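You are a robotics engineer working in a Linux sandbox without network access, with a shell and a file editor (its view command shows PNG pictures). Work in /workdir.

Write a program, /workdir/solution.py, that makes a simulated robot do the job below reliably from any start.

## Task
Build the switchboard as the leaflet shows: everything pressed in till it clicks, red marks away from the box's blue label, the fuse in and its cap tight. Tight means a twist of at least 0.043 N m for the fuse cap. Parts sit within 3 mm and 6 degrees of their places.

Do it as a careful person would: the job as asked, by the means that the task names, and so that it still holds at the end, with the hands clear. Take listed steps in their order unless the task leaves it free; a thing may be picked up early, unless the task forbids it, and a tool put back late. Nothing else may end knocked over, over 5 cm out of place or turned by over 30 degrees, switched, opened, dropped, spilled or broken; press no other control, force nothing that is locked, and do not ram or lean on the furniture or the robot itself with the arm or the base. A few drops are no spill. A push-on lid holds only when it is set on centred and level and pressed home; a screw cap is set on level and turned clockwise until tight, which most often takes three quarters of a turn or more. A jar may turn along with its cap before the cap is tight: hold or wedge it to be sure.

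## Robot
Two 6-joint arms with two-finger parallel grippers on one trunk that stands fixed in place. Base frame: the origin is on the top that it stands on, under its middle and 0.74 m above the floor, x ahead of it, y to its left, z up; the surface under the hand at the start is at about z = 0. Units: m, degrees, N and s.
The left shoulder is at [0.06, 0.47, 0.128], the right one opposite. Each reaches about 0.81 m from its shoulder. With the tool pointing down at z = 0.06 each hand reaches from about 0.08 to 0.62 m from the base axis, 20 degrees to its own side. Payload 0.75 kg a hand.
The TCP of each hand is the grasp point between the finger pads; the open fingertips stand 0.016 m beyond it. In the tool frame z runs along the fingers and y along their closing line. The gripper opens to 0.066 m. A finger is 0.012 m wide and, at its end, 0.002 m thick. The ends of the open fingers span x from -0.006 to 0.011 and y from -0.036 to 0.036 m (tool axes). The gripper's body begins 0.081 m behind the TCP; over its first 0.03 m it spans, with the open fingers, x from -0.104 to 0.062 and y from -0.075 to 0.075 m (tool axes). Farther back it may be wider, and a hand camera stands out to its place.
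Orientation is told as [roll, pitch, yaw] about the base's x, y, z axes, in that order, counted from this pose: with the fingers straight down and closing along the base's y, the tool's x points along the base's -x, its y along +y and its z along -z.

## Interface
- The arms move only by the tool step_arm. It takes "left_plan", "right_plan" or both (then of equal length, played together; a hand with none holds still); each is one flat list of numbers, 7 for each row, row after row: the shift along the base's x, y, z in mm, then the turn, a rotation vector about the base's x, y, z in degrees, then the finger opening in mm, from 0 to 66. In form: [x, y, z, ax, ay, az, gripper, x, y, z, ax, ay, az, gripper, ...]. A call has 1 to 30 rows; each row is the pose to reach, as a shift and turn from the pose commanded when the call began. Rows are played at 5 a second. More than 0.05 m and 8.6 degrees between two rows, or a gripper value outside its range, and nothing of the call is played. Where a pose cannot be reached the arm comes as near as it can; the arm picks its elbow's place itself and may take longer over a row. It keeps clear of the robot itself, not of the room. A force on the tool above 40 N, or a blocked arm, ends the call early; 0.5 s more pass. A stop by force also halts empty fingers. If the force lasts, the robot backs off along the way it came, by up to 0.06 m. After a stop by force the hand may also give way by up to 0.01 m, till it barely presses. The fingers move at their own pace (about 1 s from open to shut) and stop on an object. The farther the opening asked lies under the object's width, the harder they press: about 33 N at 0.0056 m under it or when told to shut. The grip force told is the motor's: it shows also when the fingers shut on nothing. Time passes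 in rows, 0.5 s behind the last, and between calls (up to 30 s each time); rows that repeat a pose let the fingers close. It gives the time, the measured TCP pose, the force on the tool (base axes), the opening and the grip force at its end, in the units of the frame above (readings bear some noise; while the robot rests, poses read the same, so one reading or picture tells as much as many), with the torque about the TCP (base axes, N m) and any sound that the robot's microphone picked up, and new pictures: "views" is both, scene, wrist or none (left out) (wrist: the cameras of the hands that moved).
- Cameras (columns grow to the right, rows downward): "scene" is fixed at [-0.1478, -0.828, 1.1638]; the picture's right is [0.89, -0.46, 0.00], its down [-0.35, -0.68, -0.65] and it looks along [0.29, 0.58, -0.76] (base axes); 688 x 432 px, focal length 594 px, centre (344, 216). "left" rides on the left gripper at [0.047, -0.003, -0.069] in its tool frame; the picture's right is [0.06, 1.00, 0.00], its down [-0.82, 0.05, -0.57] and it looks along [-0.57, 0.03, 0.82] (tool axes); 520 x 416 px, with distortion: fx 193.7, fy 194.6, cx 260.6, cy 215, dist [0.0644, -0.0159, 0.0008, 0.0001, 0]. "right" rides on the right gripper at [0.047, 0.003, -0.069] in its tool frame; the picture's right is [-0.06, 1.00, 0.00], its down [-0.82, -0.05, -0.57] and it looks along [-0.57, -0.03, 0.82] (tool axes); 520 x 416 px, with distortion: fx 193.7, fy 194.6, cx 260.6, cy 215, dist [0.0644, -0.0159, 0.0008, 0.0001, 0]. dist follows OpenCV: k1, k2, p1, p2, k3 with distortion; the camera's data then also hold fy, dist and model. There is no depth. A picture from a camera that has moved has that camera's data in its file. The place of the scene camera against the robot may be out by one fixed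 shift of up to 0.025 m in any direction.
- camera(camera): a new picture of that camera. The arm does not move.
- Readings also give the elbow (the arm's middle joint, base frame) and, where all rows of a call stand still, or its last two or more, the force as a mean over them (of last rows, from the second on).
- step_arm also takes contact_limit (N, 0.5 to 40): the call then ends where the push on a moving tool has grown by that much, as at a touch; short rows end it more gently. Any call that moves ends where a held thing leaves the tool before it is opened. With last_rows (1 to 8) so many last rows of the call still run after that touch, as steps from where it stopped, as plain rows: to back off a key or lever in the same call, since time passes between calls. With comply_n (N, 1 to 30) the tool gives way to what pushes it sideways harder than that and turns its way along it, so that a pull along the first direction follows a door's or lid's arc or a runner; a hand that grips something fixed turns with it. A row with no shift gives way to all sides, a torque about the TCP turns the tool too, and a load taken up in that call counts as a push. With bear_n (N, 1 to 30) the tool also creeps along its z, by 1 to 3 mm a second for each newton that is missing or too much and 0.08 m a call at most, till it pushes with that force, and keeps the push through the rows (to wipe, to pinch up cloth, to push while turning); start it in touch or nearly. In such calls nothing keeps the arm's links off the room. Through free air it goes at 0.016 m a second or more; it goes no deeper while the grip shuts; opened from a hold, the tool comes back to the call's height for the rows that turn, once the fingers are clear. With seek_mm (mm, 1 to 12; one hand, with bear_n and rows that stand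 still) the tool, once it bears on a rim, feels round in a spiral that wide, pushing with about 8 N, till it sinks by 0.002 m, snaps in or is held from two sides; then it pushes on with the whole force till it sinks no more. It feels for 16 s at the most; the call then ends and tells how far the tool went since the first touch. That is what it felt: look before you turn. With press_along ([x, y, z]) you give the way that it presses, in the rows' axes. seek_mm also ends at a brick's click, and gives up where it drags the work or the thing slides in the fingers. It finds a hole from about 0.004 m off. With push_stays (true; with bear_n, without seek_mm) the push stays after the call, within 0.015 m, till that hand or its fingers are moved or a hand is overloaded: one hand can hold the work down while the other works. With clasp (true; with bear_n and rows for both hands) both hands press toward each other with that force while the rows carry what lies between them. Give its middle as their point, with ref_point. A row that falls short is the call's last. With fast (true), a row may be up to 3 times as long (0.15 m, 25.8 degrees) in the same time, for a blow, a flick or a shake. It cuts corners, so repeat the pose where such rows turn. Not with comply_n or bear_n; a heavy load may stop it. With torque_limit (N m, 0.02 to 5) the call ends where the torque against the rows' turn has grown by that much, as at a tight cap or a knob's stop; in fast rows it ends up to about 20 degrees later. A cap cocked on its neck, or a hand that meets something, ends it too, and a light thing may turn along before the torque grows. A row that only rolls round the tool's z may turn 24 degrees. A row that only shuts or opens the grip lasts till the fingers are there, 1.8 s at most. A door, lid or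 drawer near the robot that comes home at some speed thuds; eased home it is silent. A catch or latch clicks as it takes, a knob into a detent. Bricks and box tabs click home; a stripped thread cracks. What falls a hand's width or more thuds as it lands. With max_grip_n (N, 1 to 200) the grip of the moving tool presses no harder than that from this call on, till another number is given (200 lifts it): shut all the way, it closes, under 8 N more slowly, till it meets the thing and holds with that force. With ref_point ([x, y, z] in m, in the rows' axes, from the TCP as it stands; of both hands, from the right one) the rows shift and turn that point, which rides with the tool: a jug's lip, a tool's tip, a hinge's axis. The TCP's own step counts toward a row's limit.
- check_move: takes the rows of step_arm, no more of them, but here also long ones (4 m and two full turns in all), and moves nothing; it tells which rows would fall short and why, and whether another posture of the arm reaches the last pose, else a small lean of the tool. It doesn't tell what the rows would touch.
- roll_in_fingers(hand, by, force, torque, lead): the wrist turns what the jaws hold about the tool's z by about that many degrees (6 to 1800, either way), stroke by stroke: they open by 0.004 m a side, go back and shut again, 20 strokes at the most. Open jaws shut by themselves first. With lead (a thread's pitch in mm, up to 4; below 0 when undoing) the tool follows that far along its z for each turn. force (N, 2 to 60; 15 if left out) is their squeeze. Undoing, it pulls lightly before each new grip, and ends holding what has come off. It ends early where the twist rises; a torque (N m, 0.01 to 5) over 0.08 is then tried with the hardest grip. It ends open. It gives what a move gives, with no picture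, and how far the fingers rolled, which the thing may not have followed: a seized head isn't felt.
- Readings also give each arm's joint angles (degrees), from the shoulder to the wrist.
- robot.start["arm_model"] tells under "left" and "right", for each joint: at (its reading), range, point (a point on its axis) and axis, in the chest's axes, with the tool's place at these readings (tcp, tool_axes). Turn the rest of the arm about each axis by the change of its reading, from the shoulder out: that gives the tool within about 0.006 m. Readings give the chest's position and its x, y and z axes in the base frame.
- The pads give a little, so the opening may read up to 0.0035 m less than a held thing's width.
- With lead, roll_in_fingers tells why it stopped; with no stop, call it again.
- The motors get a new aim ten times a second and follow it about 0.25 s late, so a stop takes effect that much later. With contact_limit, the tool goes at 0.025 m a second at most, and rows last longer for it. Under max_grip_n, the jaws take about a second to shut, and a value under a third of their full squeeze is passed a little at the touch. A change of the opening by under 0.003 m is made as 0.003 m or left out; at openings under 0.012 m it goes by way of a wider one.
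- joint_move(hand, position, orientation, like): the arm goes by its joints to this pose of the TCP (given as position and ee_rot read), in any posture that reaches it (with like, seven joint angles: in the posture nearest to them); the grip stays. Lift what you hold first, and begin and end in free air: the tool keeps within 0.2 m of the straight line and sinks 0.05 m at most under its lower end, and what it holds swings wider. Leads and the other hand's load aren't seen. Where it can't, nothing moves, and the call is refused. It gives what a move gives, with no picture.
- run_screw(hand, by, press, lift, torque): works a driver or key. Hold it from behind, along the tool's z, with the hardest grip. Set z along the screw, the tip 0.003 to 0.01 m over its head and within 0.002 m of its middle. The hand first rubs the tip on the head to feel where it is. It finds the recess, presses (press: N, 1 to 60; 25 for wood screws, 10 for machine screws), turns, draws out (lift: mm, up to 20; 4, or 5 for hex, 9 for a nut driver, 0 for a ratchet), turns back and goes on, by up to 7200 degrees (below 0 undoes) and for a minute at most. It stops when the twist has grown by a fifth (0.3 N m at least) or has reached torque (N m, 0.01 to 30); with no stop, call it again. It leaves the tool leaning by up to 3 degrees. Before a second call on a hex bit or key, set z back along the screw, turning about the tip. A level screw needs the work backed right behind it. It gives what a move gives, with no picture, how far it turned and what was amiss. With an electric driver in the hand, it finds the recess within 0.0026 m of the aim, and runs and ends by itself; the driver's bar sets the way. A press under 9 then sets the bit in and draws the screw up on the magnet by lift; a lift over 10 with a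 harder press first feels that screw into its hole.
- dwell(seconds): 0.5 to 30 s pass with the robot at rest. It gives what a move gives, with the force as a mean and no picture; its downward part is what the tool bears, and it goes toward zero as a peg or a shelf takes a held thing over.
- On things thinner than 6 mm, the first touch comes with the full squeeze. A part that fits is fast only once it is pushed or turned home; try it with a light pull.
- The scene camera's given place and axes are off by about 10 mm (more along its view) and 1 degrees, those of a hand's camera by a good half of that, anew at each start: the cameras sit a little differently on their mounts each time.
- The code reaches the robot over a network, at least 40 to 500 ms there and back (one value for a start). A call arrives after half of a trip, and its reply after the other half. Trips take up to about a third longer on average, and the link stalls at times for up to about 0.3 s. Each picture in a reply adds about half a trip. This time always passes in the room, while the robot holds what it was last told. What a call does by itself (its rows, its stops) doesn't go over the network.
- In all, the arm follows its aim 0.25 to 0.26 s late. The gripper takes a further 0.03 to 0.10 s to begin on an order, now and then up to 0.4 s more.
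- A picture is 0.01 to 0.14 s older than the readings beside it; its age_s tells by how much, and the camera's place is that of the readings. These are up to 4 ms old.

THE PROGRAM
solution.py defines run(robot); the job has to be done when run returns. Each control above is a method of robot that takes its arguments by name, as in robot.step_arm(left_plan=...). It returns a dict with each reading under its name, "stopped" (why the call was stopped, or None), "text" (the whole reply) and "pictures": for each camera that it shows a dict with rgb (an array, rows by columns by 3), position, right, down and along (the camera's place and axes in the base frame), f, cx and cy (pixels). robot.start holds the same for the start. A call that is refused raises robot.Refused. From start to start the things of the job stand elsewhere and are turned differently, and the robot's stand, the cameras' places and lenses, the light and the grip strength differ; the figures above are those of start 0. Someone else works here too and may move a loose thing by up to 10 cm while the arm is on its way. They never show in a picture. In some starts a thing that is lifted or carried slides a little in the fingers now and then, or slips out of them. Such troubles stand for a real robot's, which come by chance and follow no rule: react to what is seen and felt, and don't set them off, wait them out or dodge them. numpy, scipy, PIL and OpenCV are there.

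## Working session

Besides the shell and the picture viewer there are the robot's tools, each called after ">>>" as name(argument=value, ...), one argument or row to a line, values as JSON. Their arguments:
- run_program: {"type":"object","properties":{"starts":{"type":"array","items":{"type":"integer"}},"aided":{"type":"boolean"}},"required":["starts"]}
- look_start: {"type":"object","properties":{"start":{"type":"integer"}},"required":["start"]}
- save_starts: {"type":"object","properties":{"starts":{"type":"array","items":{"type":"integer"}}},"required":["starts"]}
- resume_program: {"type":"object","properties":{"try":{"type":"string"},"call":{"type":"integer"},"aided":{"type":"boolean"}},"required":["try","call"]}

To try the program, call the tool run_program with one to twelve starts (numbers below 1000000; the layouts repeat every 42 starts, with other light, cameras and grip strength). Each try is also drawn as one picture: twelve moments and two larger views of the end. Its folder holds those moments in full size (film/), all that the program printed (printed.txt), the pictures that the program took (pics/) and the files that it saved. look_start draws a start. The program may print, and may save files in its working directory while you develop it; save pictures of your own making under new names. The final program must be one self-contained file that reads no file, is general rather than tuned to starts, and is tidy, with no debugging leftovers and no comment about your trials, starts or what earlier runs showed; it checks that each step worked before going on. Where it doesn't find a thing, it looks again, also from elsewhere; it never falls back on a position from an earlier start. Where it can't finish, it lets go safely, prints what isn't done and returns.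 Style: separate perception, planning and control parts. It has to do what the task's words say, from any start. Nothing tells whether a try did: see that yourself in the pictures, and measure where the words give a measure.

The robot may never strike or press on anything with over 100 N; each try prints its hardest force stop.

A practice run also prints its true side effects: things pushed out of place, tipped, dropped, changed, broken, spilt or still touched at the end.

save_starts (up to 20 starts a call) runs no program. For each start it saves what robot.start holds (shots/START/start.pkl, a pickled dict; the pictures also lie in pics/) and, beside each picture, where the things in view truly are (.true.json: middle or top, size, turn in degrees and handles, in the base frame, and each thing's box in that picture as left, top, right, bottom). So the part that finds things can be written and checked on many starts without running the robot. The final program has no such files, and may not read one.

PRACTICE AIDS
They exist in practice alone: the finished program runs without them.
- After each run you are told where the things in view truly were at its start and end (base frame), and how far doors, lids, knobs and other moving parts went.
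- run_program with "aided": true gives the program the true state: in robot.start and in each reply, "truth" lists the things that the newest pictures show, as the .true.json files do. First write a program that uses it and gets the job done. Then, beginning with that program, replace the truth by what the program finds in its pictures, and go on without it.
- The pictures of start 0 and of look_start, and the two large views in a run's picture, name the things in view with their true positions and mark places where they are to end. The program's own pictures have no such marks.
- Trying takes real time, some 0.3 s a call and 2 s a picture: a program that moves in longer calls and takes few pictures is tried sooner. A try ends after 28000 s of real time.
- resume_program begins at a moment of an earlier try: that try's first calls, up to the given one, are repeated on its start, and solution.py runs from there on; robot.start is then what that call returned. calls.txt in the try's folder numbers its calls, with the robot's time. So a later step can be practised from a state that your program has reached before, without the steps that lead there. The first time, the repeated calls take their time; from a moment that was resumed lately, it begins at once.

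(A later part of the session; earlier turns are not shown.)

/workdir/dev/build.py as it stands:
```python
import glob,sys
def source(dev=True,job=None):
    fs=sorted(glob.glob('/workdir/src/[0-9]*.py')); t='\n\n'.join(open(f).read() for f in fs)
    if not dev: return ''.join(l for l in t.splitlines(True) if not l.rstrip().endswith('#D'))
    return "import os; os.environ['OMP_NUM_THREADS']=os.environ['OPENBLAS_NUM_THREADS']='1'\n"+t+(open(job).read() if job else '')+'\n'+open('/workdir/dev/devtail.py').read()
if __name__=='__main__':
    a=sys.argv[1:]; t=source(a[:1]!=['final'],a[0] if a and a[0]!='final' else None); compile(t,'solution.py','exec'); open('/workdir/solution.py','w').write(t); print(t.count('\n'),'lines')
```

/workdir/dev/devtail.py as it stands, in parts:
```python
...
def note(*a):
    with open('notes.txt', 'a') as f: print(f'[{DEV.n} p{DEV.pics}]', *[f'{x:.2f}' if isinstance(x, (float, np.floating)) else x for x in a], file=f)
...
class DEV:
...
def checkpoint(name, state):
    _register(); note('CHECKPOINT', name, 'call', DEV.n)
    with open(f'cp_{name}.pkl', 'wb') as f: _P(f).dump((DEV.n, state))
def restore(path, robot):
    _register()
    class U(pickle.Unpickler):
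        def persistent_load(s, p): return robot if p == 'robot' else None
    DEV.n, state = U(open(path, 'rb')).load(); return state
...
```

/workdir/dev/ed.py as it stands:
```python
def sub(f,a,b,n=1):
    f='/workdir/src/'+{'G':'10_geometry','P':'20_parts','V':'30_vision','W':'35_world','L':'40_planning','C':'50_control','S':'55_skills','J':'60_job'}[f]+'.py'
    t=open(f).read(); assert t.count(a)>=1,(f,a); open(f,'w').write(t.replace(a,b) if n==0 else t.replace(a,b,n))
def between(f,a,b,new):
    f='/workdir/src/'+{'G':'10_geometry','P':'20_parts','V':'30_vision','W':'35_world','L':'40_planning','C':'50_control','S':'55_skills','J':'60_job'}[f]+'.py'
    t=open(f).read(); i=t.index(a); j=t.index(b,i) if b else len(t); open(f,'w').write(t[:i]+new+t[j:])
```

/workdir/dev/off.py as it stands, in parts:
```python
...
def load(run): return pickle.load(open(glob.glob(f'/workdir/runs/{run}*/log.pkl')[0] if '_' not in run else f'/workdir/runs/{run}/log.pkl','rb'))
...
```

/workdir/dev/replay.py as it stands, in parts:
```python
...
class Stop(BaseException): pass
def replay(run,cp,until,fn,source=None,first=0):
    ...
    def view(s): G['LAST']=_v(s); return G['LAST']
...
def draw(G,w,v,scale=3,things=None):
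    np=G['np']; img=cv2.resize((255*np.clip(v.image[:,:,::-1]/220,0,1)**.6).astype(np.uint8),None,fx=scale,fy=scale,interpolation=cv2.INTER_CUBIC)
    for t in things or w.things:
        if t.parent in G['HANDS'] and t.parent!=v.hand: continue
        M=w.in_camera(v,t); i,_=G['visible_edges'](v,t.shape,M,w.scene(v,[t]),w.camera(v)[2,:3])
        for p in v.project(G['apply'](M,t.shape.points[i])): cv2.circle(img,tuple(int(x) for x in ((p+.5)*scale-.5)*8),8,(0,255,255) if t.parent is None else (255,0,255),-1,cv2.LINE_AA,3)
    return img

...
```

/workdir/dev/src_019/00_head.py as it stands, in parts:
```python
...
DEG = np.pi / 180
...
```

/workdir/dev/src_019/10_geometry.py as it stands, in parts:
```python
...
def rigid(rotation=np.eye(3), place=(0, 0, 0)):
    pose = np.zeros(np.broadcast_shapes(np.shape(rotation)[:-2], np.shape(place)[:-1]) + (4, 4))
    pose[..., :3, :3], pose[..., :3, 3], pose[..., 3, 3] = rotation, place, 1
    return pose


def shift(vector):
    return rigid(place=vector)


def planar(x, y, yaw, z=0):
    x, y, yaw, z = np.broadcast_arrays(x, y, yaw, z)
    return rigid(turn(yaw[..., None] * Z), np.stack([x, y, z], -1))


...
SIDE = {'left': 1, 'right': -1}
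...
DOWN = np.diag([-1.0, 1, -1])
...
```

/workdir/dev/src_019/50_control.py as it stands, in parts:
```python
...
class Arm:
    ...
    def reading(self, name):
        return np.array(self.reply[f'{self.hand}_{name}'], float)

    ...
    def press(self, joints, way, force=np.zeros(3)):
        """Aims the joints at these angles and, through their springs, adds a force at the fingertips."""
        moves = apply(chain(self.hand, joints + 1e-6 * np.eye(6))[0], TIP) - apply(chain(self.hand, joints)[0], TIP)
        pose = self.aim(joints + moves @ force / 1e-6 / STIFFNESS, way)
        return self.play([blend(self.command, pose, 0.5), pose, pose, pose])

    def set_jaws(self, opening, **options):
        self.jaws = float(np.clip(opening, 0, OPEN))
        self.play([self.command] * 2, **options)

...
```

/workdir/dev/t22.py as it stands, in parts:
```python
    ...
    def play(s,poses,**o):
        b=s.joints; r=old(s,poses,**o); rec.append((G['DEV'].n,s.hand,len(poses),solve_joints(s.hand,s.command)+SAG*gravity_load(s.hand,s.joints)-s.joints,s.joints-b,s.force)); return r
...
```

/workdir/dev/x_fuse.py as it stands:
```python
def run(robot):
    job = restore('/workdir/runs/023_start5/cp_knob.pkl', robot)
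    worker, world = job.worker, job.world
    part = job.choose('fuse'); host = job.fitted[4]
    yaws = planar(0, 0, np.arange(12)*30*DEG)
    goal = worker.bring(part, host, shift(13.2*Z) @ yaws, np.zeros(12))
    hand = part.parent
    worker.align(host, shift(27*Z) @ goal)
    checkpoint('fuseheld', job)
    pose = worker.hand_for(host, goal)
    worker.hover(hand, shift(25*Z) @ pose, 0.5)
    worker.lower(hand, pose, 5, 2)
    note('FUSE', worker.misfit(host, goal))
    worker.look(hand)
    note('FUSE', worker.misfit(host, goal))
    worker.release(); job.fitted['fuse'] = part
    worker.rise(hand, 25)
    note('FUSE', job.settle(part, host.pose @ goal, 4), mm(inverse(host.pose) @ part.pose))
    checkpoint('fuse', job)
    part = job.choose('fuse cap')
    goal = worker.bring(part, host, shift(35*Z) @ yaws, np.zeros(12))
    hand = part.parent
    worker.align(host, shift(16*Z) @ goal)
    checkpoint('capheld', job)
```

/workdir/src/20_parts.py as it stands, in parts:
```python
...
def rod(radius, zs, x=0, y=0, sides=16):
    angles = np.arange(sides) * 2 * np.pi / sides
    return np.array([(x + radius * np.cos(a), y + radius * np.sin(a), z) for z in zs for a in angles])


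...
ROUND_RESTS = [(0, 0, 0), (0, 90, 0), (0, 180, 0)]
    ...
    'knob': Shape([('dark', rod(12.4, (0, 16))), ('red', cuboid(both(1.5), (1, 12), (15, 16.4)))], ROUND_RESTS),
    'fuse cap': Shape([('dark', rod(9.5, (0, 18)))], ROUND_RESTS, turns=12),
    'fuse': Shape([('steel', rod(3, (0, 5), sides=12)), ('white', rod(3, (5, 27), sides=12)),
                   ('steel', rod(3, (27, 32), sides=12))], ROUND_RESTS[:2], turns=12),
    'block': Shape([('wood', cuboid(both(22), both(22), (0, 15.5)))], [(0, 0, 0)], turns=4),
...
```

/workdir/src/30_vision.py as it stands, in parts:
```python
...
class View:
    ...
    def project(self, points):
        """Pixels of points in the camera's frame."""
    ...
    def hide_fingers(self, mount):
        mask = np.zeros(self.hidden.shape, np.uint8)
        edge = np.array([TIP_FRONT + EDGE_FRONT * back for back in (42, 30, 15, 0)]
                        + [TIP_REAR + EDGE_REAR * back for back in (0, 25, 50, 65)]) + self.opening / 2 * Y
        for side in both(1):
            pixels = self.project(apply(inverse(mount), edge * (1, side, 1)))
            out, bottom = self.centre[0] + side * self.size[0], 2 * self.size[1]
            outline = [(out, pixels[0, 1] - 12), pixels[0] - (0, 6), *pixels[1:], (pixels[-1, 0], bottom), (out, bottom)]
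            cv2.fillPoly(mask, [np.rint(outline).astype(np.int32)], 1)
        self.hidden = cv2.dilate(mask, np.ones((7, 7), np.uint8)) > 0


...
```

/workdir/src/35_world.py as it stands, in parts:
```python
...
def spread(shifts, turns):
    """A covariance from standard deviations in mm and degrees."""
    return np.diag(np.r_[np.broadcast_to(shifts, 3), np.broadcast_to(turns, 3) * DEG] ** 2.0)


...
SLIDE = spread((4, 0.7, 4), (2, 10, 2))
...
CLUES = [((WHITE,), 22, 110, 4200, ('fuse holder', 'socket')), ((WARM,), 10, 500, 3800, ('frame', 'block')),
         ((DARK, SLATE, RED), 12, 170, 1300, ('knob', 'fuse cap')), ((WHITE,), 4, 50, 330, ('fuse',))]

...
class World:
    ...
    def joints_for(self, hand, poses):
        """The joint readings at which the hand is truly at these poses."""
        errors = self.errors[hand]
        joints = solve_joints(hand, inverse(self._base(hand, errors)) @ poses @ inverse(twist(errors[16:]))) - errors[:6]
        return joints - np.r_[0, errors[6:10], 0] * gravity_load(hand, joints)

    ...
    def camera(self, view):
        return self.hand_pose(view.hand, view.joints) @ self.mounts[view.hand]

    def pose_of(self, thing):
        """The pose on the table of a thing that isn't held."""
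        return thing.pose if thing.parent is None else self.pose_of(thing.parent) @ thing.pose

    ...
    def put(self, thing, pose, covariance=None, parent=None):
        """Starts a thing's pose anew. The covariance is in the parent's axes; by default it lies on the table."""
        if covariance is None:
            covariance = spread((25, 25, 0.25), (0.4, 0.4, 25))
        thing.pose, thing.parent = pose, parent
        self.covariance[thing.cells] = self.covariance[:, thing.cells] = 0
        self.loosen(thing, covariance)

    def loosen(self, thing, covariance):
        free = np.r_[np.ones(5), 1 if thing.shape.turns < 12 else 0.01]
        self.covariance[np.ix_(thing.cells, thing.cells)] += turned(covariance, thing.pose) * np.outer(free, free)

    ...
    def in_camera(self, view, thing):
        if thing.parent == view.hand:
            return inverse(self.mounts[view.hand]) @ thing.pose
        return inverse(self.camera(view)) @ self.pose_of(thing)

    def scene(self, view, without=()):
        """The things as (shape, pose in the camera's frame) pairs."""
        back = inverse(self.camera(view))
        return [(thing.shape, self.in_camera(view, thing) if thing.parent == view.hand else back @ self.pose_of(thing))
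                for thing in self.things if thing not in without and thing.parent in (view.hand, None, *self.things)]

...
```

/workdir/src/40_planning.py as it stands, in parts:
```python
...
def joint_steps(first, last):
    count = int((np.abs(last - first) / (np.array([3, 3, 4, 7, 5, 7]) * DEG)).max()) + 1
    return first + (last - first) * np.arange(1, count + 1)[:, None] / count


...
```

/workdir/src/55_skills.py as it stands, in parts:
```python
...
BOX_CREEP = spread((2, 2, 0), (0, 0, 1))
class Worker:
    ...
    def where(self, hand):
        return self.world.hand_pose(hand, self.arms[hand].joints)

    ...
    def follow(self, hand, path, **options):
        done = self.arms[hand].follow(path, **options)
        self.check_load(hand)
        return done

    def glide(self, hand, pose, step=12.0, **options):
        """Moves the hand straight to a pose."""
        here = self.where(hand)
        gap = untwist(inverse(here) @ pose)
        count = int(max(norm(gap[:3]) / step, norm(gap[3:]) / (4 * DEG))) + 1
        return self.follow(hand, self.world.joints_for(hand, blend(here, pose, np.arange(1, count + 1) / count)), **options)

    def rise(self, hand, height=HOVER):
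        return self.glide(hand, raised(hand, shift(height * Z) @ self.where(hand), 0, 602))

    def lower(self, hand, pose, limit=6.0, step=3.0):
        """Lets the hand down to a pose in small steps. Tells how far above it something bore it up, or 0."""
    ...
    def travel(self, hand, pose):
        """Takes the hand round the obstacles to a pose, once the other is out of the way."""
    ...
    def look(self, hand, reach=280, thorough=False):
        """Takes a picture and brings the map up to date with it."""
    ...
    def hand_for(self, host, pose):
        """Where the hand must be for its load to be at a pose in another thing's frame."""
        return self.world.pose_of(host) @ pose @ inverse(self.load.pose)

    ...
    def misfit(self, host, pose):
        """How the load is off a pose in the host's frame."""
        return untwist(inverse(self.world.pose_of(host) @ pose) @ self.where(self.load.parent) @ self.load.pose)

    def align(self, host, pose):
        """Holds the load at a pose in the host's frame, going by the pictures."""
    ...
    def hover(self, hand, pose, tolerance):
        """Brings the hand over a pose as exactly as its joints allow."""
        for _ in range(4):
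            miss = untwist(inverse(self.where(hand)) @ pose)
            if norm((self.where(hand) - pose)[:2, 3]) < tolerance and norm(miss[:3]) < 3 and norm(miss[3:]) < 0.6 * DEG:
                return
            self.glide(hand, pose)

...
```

View /workdir/dev/m1.png

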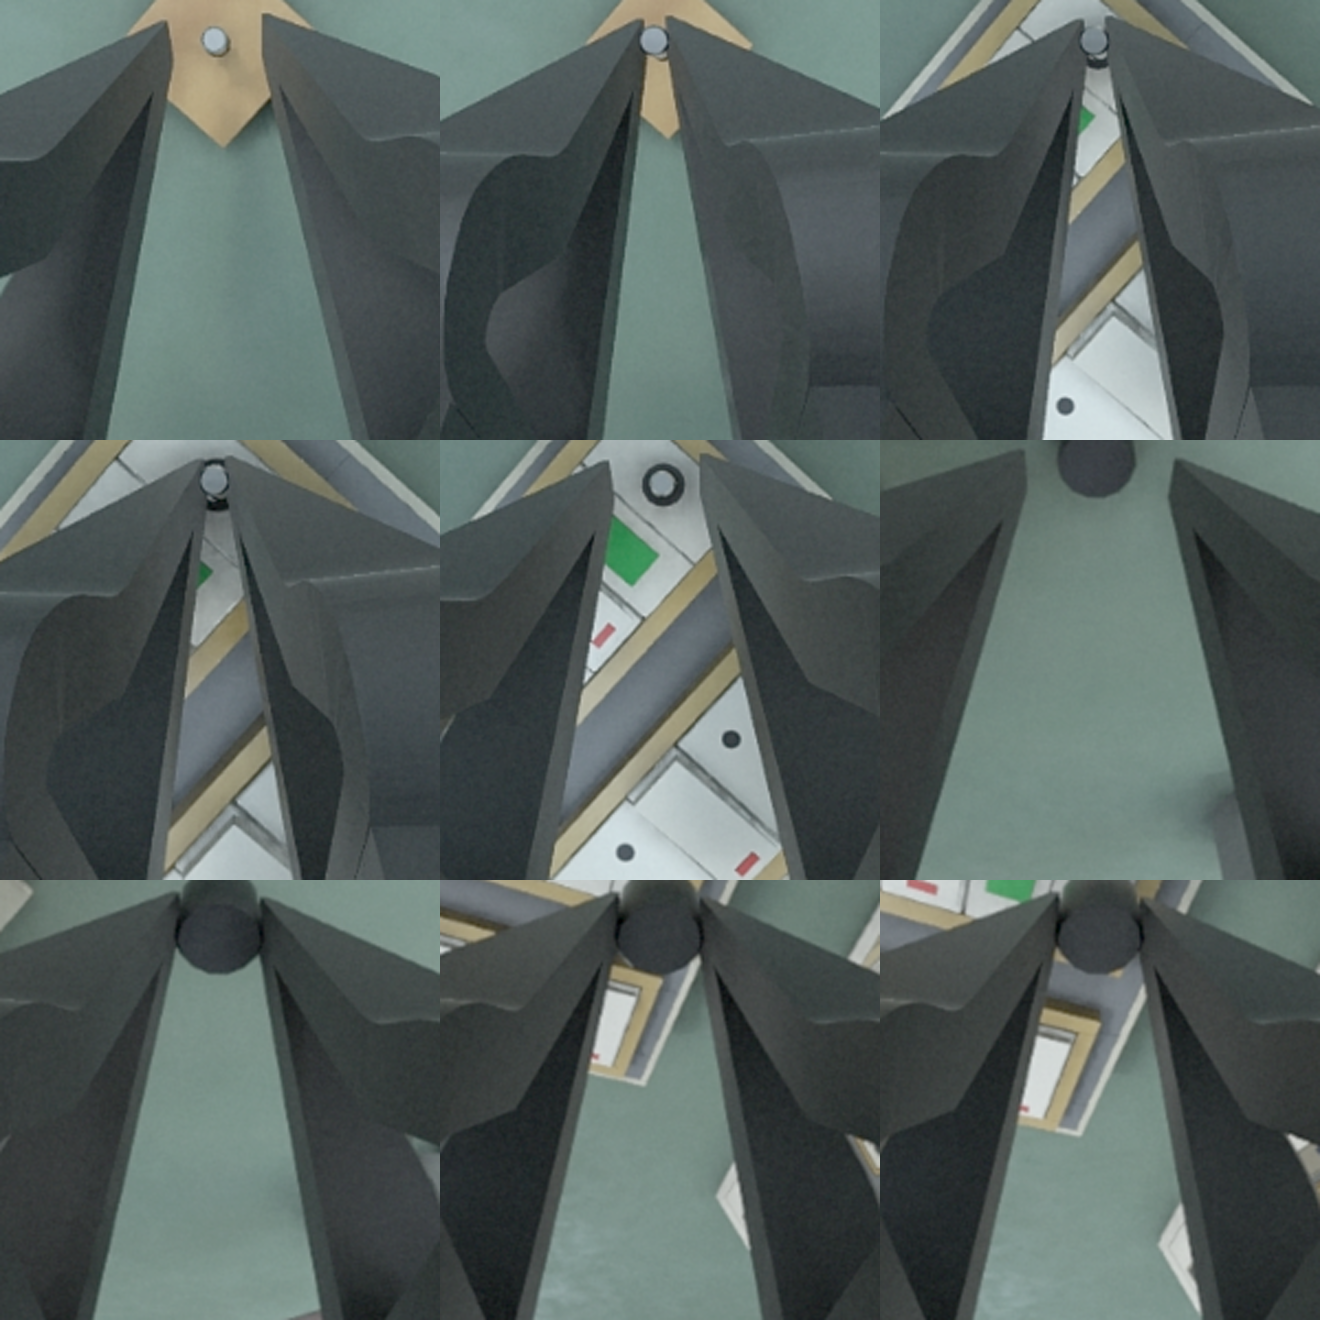

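```bash
cd /workdir/dev; cat > t25.py <<'E'
from replay import *
def fn(job,G):
    G['restore']=lambda *a: job; G['checkpoint']=lambda *a:0
    try: G['_run'](job.worker.robot)
    except G['Trouble']: pass
ims=[]
for until in (714,716,721,800):
    job,G=replay('024_start5','023_start5/cp_knob',until-1 if until<800 else until,fn,first=670)
    v=G['LAST']; np=G['np']; w=job.world
    f=[t for t in w.things if t.kind=='fuse cap'][0]
    c=v.project(G['apply'](w.in_camera(v,f),np.array([0,0,9.]))).astype(int)
    ims.append(draw(G,w,v,8)[c[1]*8-300:c[1]*8+300,c[0]*8-300:c[0]*8+300])
    print(G['mm'](f.pose), (job.worker.where('left')@f.pose)[:3,3], w.pose_of(job.fitted[4])[:3,3])
cv2.imwrite('m1.png',np.vstack([np.hstack(ims[:2]),np.hstack(ims[2:])]))
E
python t25.py; python - <<'E'
import json,glob
for f in sorted(glob.glob('/workdir/shots/5/pics/*.true.json'))[:3]:
    d=json.load(open(f)); d=d if isinstance(d,list) else [x for v in d.values() if isinstance(v,list) for x in v]
    for t in d:
        if isinstance(t,dict) and any(k in t['name'] for k in ('fuse','knob')): print(t)
E
```

```text
[236.63 -57.04  -0.61   0.44   0.24  -0.01] [ 440.4  -182.23   60.29] [419.46 103.32  18.02]
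[236.63 -57.04  -0.64   0.54   0.27  -0.01] [ 440.81 -182.57   34.71] [419.54 103.32  18.02]
[   1.6     0.12   23.68 -165.9    68.72   -1.74] [235.74 -56.86  40.  ] [419.57 103.32  18.02]
[   0.73    0.16   25.31 -165.21   68.41   -2.15] [420.27 102.94  66.79] [419.6  103.27  18.02]
{'name': 'cartridge fuse', 'centre': [0.347, -0.294, 0.021], 'size': [0.006, 0.006, 0.032], 'yaw': -79.0, 'tilt': 0, 'foot_top_z': [0.005, 0.037]}
{'name': 'fuse holder module', 'centre': [0.311, 0.393, 0.011], 'size': [0.022, 0.045, 0.035], 'yaw': -130.0, 'tilt': 85, 'foot_top_z': [-0.002, 0.023], 'box': [319, 21, 368, 79]}
{'name': 'regulator knob', 'centre': [0.215, -0.009, 0.008], 'size': [0.025, 0.025, 0.016], 'yaw': -176.0, 'tilt': 0, 'foot_top_z': [0.0, 0.017]}
{'name': 'fuse cap', 'centre': [0.232, -0.057, 0.009], 'size': [0.019, 0.019, 0.018], 'yaw': 136.0, 'tilt': 0, 'foot_top_z': [0.0, 0.018]}
{'name': 'cartridge fuse', 'centre': [0.347, -0.294, 0.021], 'size': [0.006, 0.006, 0.032], 'yaw': -79.0, 'tilt': 0, 'foot_top_z': [0.005, 0.037], 'box': [50, 134, 72, 145]}
{'name': 'fuse holder module', 'centre': [0.311, 0.393, 0.011], 'size': [0.022, 0.045, 0.035], 'yaw': -130.0, 'tilt': 85, 'foot_top_z': [-0.002, 0.023]}
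{'name': 'regulator knob', 'centre': [0.215, -0.009, 0.008], 'size': [0.025, 0.025, 0.016], 'yaw': -176.0, 'tilt': 0, 'foot_top_z': [0.0, 0.017]}
{'name': 'fuse cap', 'centre': [0.232, -0.057, 0.009], 'size': [0.019, 0.019, 0.018], 'yaw': 136.0, 'tilt': 0, 'foot_top_z': [0.0, 0.018]}
{'name': 'cartridge fuse', 'centre': [0.347, -0.294, 0.021], 'size': [0.006, 0.006, 0.032], 'yaw': -79.0, 'tilt': 0, 'foot_top_z': [0.005, 0.037]}
{'name': 'fuse holder module', 'centre': [0.311, 0.393, 0.011], 'size': [0.022, 0.045, 0.035], 'yaw': -130.0, 'tilt': 85, 'foot_top_z': [-0.002, 0.023], 'box': [277, 120, 293, 133]}
{'name': 'regulator knob', 'centre': [0.215, -0.009, 0.008], 'size': [0.025, 0.025, 0.016], 'yaw': -176.0, 'tilt': 0, 'foot_top_z': [0.0, 0.017], 'box': [336, 227, 345, 238]}
{'name': 'fuse cap', 'centre': [0.232, -0.057, 0.009], 'size': [0.019, 0.019, 0.018], 'yaw': 136.0, 'tilt': 0, 'foot_top_z': [0.0, 0.018], 'box': [353, 237, 360, 247]}
```

View /workdir/dev/m1.png

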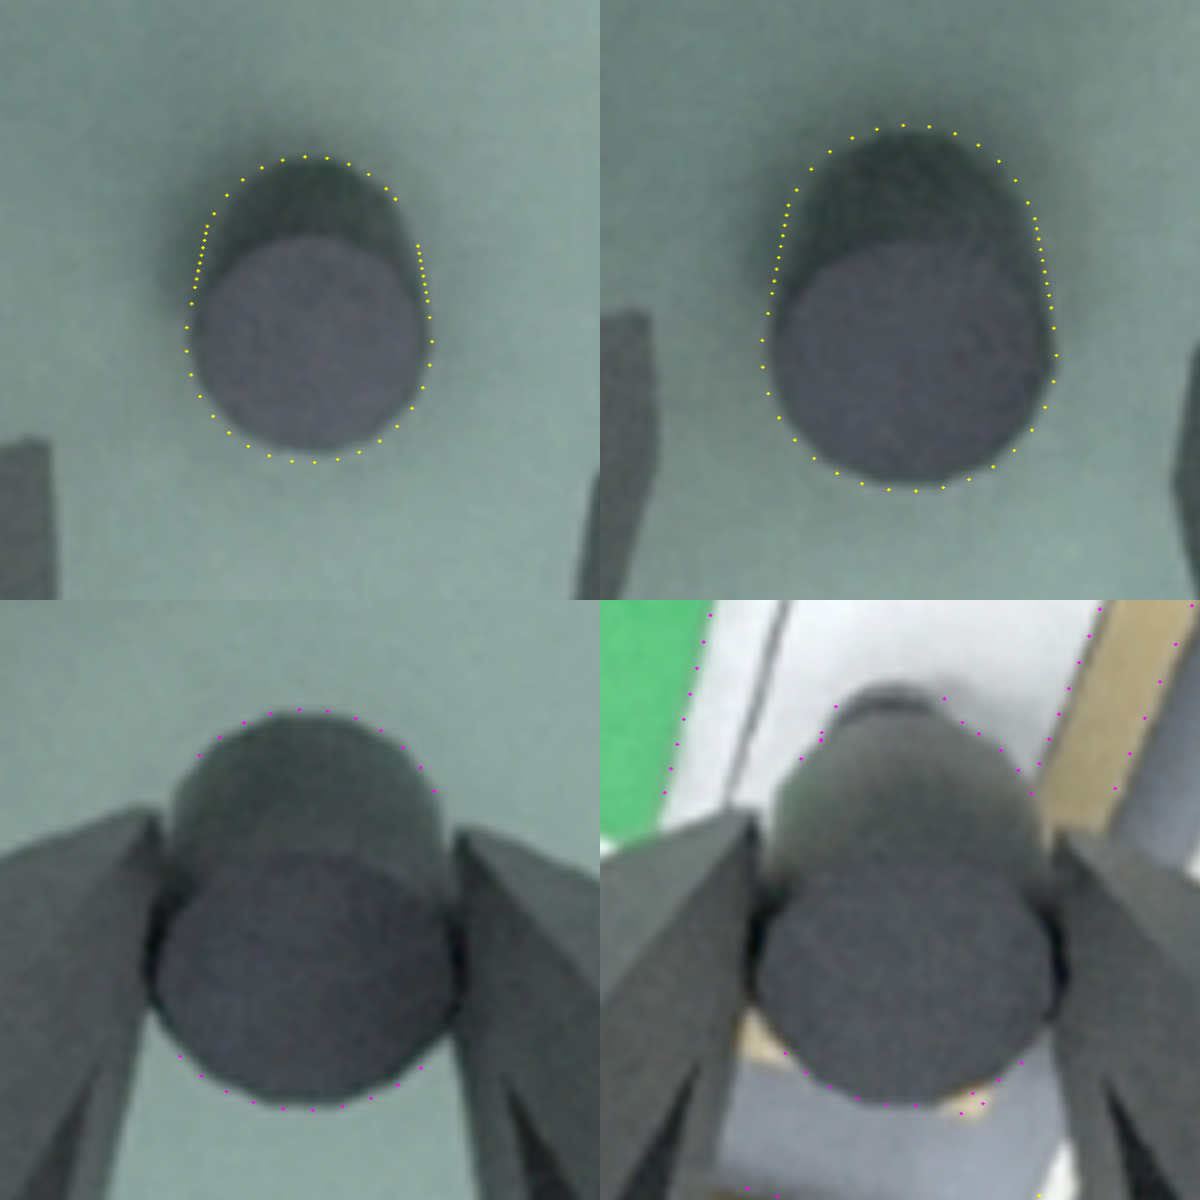

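```bash
cd /workdir/dev; cat > t26.py <<'E'
from replay import *
def fn(job,G):
    G['restore']=lambda *a: job; G['checkpoint']=lambda *a:0
    try: G['_run'](job.worker.robot)
    except G['Trouble']: pass
for until in (713,715,720):
    job,G=replay('024_start5','023_start5/cp_knob',until,fn,first=670)
    v=G['LAST']; np=G['np']; w=job.world
    f=[t for t in w.things if t.kind=='fuse cap'][0]
    M=w.in_camera(v,f); print(until)
    for r in (9.0,9.15,9.3,9.5):
      for h in (17.5,18):
        sh=G['Shape']([('dark',G['rod'](r,(0,h)))],[(0,0,0)])
        fit=G['EdgeFit'](v,sh,M,G['spread'](5,(1,1,.1)),w.scene(v,[f]),w.camera(v)[2,:3])
        P=w.camera(v)@fit.pose if f.parent is None else w.mounts[v.hand]@fit.pose
        print(r,h,round(fit.score,2),P[:3,3],P[:3,2])
E
python t26.py
```

```text
713
9.0 17.5 0.92 [237.34 -57.84   2.41] [ 0.01 -0.01  1.  ]
9.0 18 0.93 [237.17 -57.71   1.54] [ 0.01 -0.01  1.  ]
9.15 17.5 0.92 [236.95 -57.45   0.81] [ 0.01 -0.01  1.  ]
9.15 18 0.92 [236.8  -57.33  -0.02] [ 0.01 -0.02  1.  ]
9.3 17.5 0.92 [236.55 -57.06  -0.83] [ 0.01 -0.01  1.  ]
9.3 18 0.92 [236.41 -56.96  -1.6 ] [ 0.01 -0.01  1.  ]
9.5 17.5 0.92 [236.   -56.54  -3.08] [ 0.01 -0.01  1.  ]
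9.5 18 0.92 [235.88 -56.45  -3.78] [ 0.01 -0.01  1.  ]
715
9.0 17.5 0.98 [237.04 -57.54   1.51] [ 0.01 -0.02  1.  ]
9.0 18 1.0 [236.85 -57.41   0.78] [ 0.01 -0.02  1.  ]
9.15 17.5 0.97 [236.68 -57.16   0.32] [ 0.01 -0.02  1.  ]
9.15 18 0.98 [236.47 -57.02  -0.5 ] [ 0.01 -0.02  1.  ]
9.3 17.5 0.97 [236.26 -56.75  -1.06] [ 0.01 -0.02  1.  ]
9.3 18 0.97 [236.09 -56.64  -1.74] [ 0.01 -0.02  1.  ]
9.5 17.5 0.97 [235.72 -56.22  -2.81] [ 0.   -0.02  1.  ]
9.5 18 0.97 [235.55 -56.1   -3.54] [ 0.01 -0.02  1.  ]
720
9.0 17.5 1.0 [ 2.93  0.07 20.91] [ 0.02 -0.   -1.  ]
9.0 18 1.0 [ 2.63  0.08 21.81] [ 0.02 -0.   -1.  ]
9.15 17.5 1.0 [ 2.43  0.1  21.88] [ 0.02 -0.   -1.  ]
9.15 18 1.0 [ 2.1   0.14 22.83] [ 0.02 -0.   -1.  ]
9.3 17.5 1.0 [ 1.91  0.13 22.87] [ 0.02 -0.   -1.  ]
9.3 18 1.0 [ 1.59  0.16 23.81] [ 0.02 -0.   -1.  ]
9.5 17.5 1.0 [ 1.21  0.17 24.2 ] [ 0.02 -0.   -1.  ]
9.5 18 1.0 [ 0.9   0.2  25.12] [ 0.02 -0.   -1.  ]
```

```bash
cd /workdir; PYTHONPATH=dev python - <<'E'
from ed import *
sub('P',"rod(9.5, (0, 18))","rod(9.15, (0, 17.8))")
sub('P',"('steel', rod(3, (27, 32), sides=12))], ROUND_RESTS[:2], turns=12),","('steel', rod(3, (27, 32), sides=12))], ROUND_RESTS[:2], turns=12, spacing=0.8),")
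sub('V',"self.hidden = cv2.dilate(mask, np.ones((7, 7), np.uint8)) > 0","self.hidden = cv2.dilate(mask, np.ones((7, 7) if self.opening > 10 else (3, 3), np.uint8)) > 0")
E
cat > dev/x_cap.py <<'E'

def run(robot):
    job = restore('/workdir/runs/024_start5/cp_capheld.pkl', robot)
    worker, world = job.worker, job.world
    part, host = worker.load, job.fitted[4]; hand = part.parent; arm = worker.arms[hand]
    worker.rise(hand, 30)
    world.loosen(part, SLIDE); worker.look(hand)
    note('in hand', part.pose[:3, 3], part.pose[:3, 2])
    goals = shift(31*Z) @ planar(0, 0, np.arange(72)*5*DEG)
    j6 = np.array([world.joints_for(hand, worker.hand_for(host, g))[5] for g in goals]) * SIDE[hand] / DEG
    goal = goals[np.abs(j6 - 160).argmin()]
    worker.travel(hand, worker.hand_for(host, shift(45*Z) @ goal)); worker.look(hand)
    worker.align(host, shift(20*Z) @ goal)
    pose = worker.hand_for(host, goal)
    worker.hover(hand, shift(18*Z) @ pose, 0.5)
    h = worker.lower(hand, shift(-2*Z) @ pose, 5, 1.5)
    note('CAP', h, worker.misfit(host, goal) / [1,1,1,DEG,DEG,DEG])
    checkpoint('capon', job)
    worker.look(hand)
    note('CAP', h, worker.misfit(host, goal) / [1,1,1,DEG,DEG,DEG])
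    j = arm.joints
    for angle in range(10, 321, 10):
        z = worker.misfit(host, goal)[2]
        last = j
        j = world.joints_for(hand, worker.hand_for(host, shift(z*Z) @ goal @ planar(0, 0, -angle*DEG)))
        way = np.array([0,0,0,0,0,np.sign(j[5]-last[5])])
        arm.press(j, way, -6*Z)
        note('turn', angle, 'z', worker.misfit(host, goal)[:3], 'lag', (j - arm.joints)[5]/DEG, 'T', arm.reading('torque'), 'F', arm.force, arm.opening)
    worker.look(hand)
    note(arm.reply['text'])
    checkpoint('turned', job)
E
python dev/build.py dev/x_cap.py
```

```text
2096 lines
```

>>> resume_program(
  try="024_start5",
  call=724,
  aided=true,
)

```text
start 5: the program ran to its end; ended at 1578 s after 55 calls; force stops 0; side effects: wb fuse cap is still touched; picture: runs/025_start5/film.png
truly, at the start (base frame, m): switchboard box middle [0.353, 0.07, 0.02], turned 175.0 degrees; cartridge fuse middle [0.347, -0.294, 0.021], turned -79.0 degrees; switch module middle [0.291, 0.268, 0.011], turned 0.0 degrees; socket module middle [0.056, -0.309, 0.016], turned 53.0 degrees; switch module middle [0.065, 0.314, 0.011], turned 156.0 degrees; socket module middle [0.159, -0.228, 0.016], turned -155.0 degrees; fuse holder module middle [0.311, 0.393, 0.011], turned -130.0 degrees; pilot light module middle [0.117, 0.041, 0.01], turned 153.0 degrees; switch module middle [0.175, 0.126, 0.011], turned -63.0 degrees; bell push module middle [0.374, 0.405, 0.01], turned 5.0 degrees; fan regulator module middle [0.253, -0.184, 0.021], turned -44.0 degrees; regulator knob middle [0.215, -0.009, 0.008], turned -176.0 degrees; fuse cap middle [0.232, -0.057, 0.009], turned 136.0 degrees; cover frame middle [0.435, 0.261, 0.004], turned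 66.0 degrees; cover frame middle [0.408, -0.158, 0.004], turned -143.0 degrees; switchboard leaflet middle [0.619, 0.055, 0.133], turned -90.0 degrees
truly, at the end (base frame, m): switchboard box middle [0.354, 0.07, 0.02], turned 176.0 degrees; switch module middle [0.407, 0.026, 0.036], turned 176.0 degrees; socket module middle [0.306, 0.034, 0.034], turned 176.0 degrees; switch module middle [0.368, 0.108, 0.036], turned 176.0 degrees; socket module middle [0.374, 0.029, 0.034], turned 176.0 degrees; fuse holder module middle [0.413, 0.104, 0.036], turned -4.0 degrees; pilot light module middle [0.391, 0.106, 0.035], turned -4.0 degrees; switch module middle [0.34, 0.032, 0.036], turned 175.0 degrees; bell push module middle [0.346, 0.11, 0.035], turned 176.0 degrees; fan regulator module middle [0.312, 0.112, 0.039], turned 175.0 degrees; regulator knob middle [0.312, 0.112, 0.058], turned 176.0 degrees; fuse cap middle [0.413, 0.104, 0.06], turned 157.0 degrees; cover frame middle [0.357, 0.108, 0.044], turned -4.0 degrees; cover frame middle [0.351, 0.031, 0.044], turned -4.0 degrees; switchboard leaflet middle [0.619, 0.055, 0.133], turned -90.0 degrees; fuse block middle [0.347, -0.294, 0.008], turned -79.0 degrees
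```

```bash
cd /workdir; cat runs/025_start5/notes.txt | cut -c1-250
```

```text
[726 p1] in hand [ 1.88  0.02 23.08] [ 0.03  0.01 -1.  ]
[731 p3]   align [-0.33  1.05 -0.51 -0.55 -0.33  0.13] [ 0.12 -0.08 -0.03 -0.46 -0.34  0.01] True True
[744 p3]    borne 2.88 [ 0.2 -0.2  5.4]
[745 p3] CAP 2.88 [-0.14  0.11  0.88 -0.04  0.   -0.14]
[745 p3] CHECKPOINT capon call 745
[746 p4] CAP 2.88 [-0.18  0.15  0.7  -0.48 -0.33 -0.11]
[747 p4] turn 10 z [-1.19  0.64  0.74] lag -0.12 T [-0.13 -0.16  0.02] F [-3.4  1.8 -2.1] 18.00
[748 p4] turn 20 z [-1.23  0.73  0.69] lag -0.19 T [-0.18 -0.16 -0.02] F [-3.4  3.1 -1.1] 18.00
[749 p4] turn 30 z [-0.77  0.79  0.69] lag -0.10 T [ 0.06 -0.02  0.01] F [-1.   1.3  3.1] 18.00
[750 p4] turn 40 z [-0.68  0.82  0.69] lag -0.19 T [ 0.02 -0.03 -0.01] F [-0.3  1.4  3.5] 18.00
[751 p4] turn 50 z [-1.01  0.9   0.68] lag -0.32 T [-0.07 -0.01  0.02] F [-1.3  1.2  1.3] 18.00
[752 p4] turn 60 z [-0.87  0.85  0.7 ] lag -0.06 T [-0.01 -0.04  0.02] F [-1.1  1.4  1.5] 18.00
[753 p4] turn 70 z [-0.65  0.79  0.52] lag -0.11 T [0.   0.01 0.02] F [0.4 1.3 1.7] 18.00
[754 p4] turn 80 z [-0.58  0.79  0.52] lag -0.16 T [ 0.02 -0.01 -0.02] F [-1.2  1.5  2.3] 18.00
[755 p4] turn 90 z [-0.58  0.73  0.44] lag -0.20 T [ 0.09  0.02 -0.01] F [-0.5  0.4  3.3] 18.00
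[756 p4] turn 100 z [-0.38  0.73  0.65] lag -0.12 T [0.06 0.03 0.01] F [-0.4  0.8  3.5] 18.00
[757 p4] turn 110 z [-0.33  0.68  0.57] lag 0.30 T [ 0.05  0.01 -0.01] F [0.2 1.4 2.5] 18.00
[758 p4] turn 120 z [-0.2   0.45  0.39] lag 0.14 T [0.03 0.01 0.04] F [0.3 0.5 1.5] 18.00
[759 p4] turn 130 z [-0.07  0.41  0.4 ] lag 0.12 T [0.01 0.09 0.02] F [ 0.2 -1.2  4.3] 18.00
[760 p4] turn 140 z [-0.19  0.32  0.32] lag -0.30 T [ 0.04  0.17 -0.01] F [ 0.9 -1.6  7.7] 18.00
[761 p4] turn 150 z [-0.16  0.15  0.25] lag 0.32 T [0.1  0.06 0.03] F [ 2.1 -1.5  4.3] 18.00
[762 p4] turn 160 z [-0.38 -0.14  0.17] lag -0.17 T [ 0.08  0.03 -0.02] F [ 0.8 -1.1  4.3] 18.00
[763 p4] turn 170 z [-0.44 -0.14  0.07] lag -0.06 T [0.1  0.05 0.01] F [ 1.3 -1.2  3.1] 18.00
[764 p4] turn 180 z [-0.3  -0.29 -0.01] lag -0.22 T [0.1  0.2  0.04] F [ 1.2 -1.3  7.3] 18.00
[765 p4] turn 190 z [-0.23 -0.45  0.01] lag -0.36 T [0.   0.11 0.03] F [0.3 0.  4.3] 18.00
[766 p4] turn 200 z [-0.13 -0.6  -0.08] lag -0.28 T [0.02 0.07 0.05] F [-0.1 -1.1  4.3] 18.00
[767 p4] turn 210 z [-0.07 -0.71 -0.08] lag -0.52 T [0.07 0.12 0.06] F [0.4 0.  5.4] 18.00
[768 p4] turn 220 z [-0.03 -0.62 -0.17] lag -0.44 T [0.06 0.12 0.  ] F [ 2.9 -2.5  4.3] 18.00
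[769 p4] turn 230 z [-0.11 -0.72 -0.17] lag -0.35 T [0.08 0.14 0.03] F [ 0.7 -0.9  3.9] 18.00
[770 p4] turn 240 z [-0.08 -0.98 -0.27] lag -0.25 T [0.08 0.09 0.01] F [ 0.6 -1.6  3.7] 18.00
[771 p4] turn 250 z [-0.55 -0.59 -0.39] lag -0.13 T [ 0.17  0.03 -0.02] F [ 0.5 -2.   4.8] 18.00
[772 p4] turn 260 z [-0.2  -0.74 -0.39] lag -0.34 T [0.12 0.14 0.04] F [ 0.9 -2.3  5.1] 18.00
[773 p4] turn 270 z [-1.14 -0.12 -0.23] lag -0.24 T [-0.06 -0.03  0.03] F [-2.5  2.1 -0.3] 18.00
[774 p4] turn 280 z [-1.09 -0.14 -0.23] lag -0.31 T [ 0.04 -0.05  0.  ] F [-1.2  2.3  1.6] 18.00
[775 p4] turn 290 z [-1.18 -0.33 -0.44] lag -0.21 T [ 0.05 -0.09  0.  ] F [-1.7  1.9  1.1] 18.00
[776 p4] turn 300 z [-1.06 -0.32 -0.45] lag -0.14 T [ 0.09 -0.04  0.04] F [-0.7  1.4  2.9] 18.00
[777 p4] turn 310 z [-1.23  0.2  -0.7 ] lag -0.33 T [0.2  0.01 0.01] F [0.5 0.5 3.5] 18.00
[778 p4] turn 320 z [-1.16  0.18 -0.8 ] lag -0.10 T [0.12 0.01 0.01] F [-1.   0.9  3.1] 18.00
[779 p5] time_s: 1578.3
left_position: [0.412, 0.1086, 0.0716]
left_ee_rot: [-1.2, -1.7, 153.0]
left_wrist_force: [0.2, 0.7, 3.6]
left_mean force: [-1.14, 1.11, 2.95]
left_torque: [0.11, 0.01, 0.03]
left_opening: 0.018
left_gripper_force: 32.3
left_joint angles: [46.0, 34.7, 0.0, 68.7, -0.6, 78.6, -161.0]
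left_elbow: [0.2128, 0.3121, 0.341]
right_position: [0.2868, -0.4705, 0.2924]
right_ee_rot: [0.3, 1.2, 2.5]
right_wrist_force: [0.0, 0.0, -1.1]
right_mean force: [0.02, 0.14, -0.05]
right_torque: [0.01, -0.01, -0.01]
right_opening: 0.0198
right_gripper_force: 0.1
right_joint angles: [-0.4, -23.0, 0.0, 100.5, 0.2, 103.7, -2.9]
right_elbow: [-0.002, -0.4699, 0.427]
left joints allow a turn about the tool's z of: [10.0, -330.0]
chest position: [-0.0001, -0.0001, 0.128]
chest axes: [[1.0, 0.0, 0.0], [0.0, 1.0, 0.0], [0.0, 0.0, 1.0]]
[779 p5] CHECKPOINT turned call 779
[779 p5] cpu 1.31
```

```bash
cd /workdir; cat > dev/x_cap.py <<'E'

def run(robot):
    job = restore('/workdir/runs/025_start5/cp_turned.pkl', robot)
    worker, world = job.worker, job.world
    part, host = worker.load, job.fitted[4]; hand = part.parent; arm = worker.arms[hand]
    def tr(): return [(t['centre'], t['yaw']) for t in DEV.truth if t['name'] in ('fuse cap', 'switchboard box')]
    worker.load = None
    arm.set_jaws(30)
    world.put(part, shift(31*Z) @ host.pose, spread(1, 2), world.box)
    world.loosen(world.box, BOX_CREEP)
    worker.look(hand); note(tr())
    grip = rigid(DOWN, (0, 0, 22.5))
    goals = shift(31*Z) @ planar(0, 0, np.arange(72)*5*DEG) @ grip
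    j6 = np.array([world.joints_for(hand, world.pose_of(host) @ g)[5] for g in goals]) * SIDE[hand] / DEG
    goal = goals[np.abs(j6 - 160).argmin()]
    worker.glide(hand, shift(25*Z) @ worker.where(hand))
    worker.follow(hand, joint_steps(arm.joints, world.joints_for(hand, shift(25*Z) @ world.pose_of(host) @ goal)))
    worker.look(hand); note(tr())
    worker.glide(hand, world.pose_of(host) @ goal); worker.look(hand)
    worker.hover(hand, world.pose_of(host) @ goal, 0.3)
    checkpoint('around', job)
    arm.set_jaws(0)
    j = arm.joints; p0 = worker.where(hand)
    for angle in range(8, 321, 8):
        last = j
        j = world.joints_for(hand, shift(-angle/200*Z) @ p0 @ planar(0, 0, angle*DEG))
        way = np.array([0,0,0,0,0,np.sign(j[5]-last[5])])
        arm.press(j, way, -2*Z)
        T = [arm.reading('torque')[2]]
        for _ in range(2):
            arm.play([arm.command]); T.append(arm.reading('torque')[2])
        if angle % 16 == 0: arm.view()
        note('turn', angle, 'z', (worker.where(hand) - p0)[:3,3], 'lag', (j - arm.joints)[5]/DEG, 'T', np.array(T), 'F', arm.force, arm.opening, tr() if angle % 16 == 0 else '')
E
python dev/build.py dev/x_cap.py
```

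```text
2098 lines
```

>>> resume_program(
  try="025_start5",
  call=779,
  aided=true,
)

```text
start 5: the program ran to its end; ended at 1758 s after 154 calls; force stops 0; side effects: wb fuse cap is still touched; picture: runs/026_start5/film.png
truly, at the start (base frame, m): switchboard box middle [0.353, 0.07, 0.02], turned 175.0 degrees; cartridge fuse middle [0.347, -0.294, 0.021], turned -79.0 degrees; switch module middle [0.291, 0.268, 0.011], turned 0.0 degrees; socket module middle [0.056, -0.309, 0.016], turned 53.0 degrees; switch module middle [0.065, 0.314, 0.011], turned 156.0 degrees; socket module middle [0.159, -0.228, 0.016], turned -155.0 degrees; fuse holder module middle [0.311, 0.393, 0.011], turned -130.0 degrees; pilot light module middle [0.117, 0.041, 0.01], turned 153.0 degrees; switch module middle [0.175, 0.126, 0.011], turned -63.0 degrees; bell push module middle [0.374, 0.405, 0.01], turned 5.0 degrees; fan regulator module middle [0.253, -0.184, 0.021], turned -44.0 degrees; regulator knob middle [0.215, -0.009, 0.008], turned -176.0 degrees; fuse cap middle [0.232, -0.057, 0.009], turned 136.0 degrees; cover frame middle [0.435, 0.261, 0.004], turned 66.0 degrees; cover frame middle [0.408, -0.158, 0.004], turned -143.0 degrees; switchboard leaflet middle [0.619, 0.055, 0.133], turned -90.0 degrees
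truly, at the end (base frame, m): switchboard box middle [0.353, 0.07, 0.02], turned 176.0 degrees; switch module middle [0.407, 0.027, 0.036], turned 176.0 degrees; socket module middle [0.306, 0.034, 0.034], turned 176.0 degrees; switch module middle [0.367, 0.108, 0.036], turned 176.0 degrees; socket module middle [0.373, 0.03, 0.034], turned 176.0 degrees; fuse holder module middle [0.412, 0.105, 0.036], turned -4.0 degrees; pilot light module middle [0.39, 0.107, 0.035], turned -4.0 degrees; switch module middle [0.34, 0.032, 0.036], turned 176.0 degrees; bell push module middle [0.345, 0.11, 0.035], turned 176.0 degrees; fan regulator module middle [0.311, 0.112, 0.039], turned 176.0 degrees; regulator knob middle [0.311, 0.112, 0.058], turned 177.0 degrees; fuse cap middle [0.412, 0.105, 0.058], turned -163.0 degrees; cover frame middle [0.356, 0.109, 0.044], turned -4.0 degrees; cover frame middle [0.351, 0.031, 0.044], turned -4.0 degrees; switchboard leaflet middle [0.619, 0.055, 0.133], turned -90.0 degrees; fuse block middle [0.347, -0.294, 0.008], turned -79.0 degrees
```

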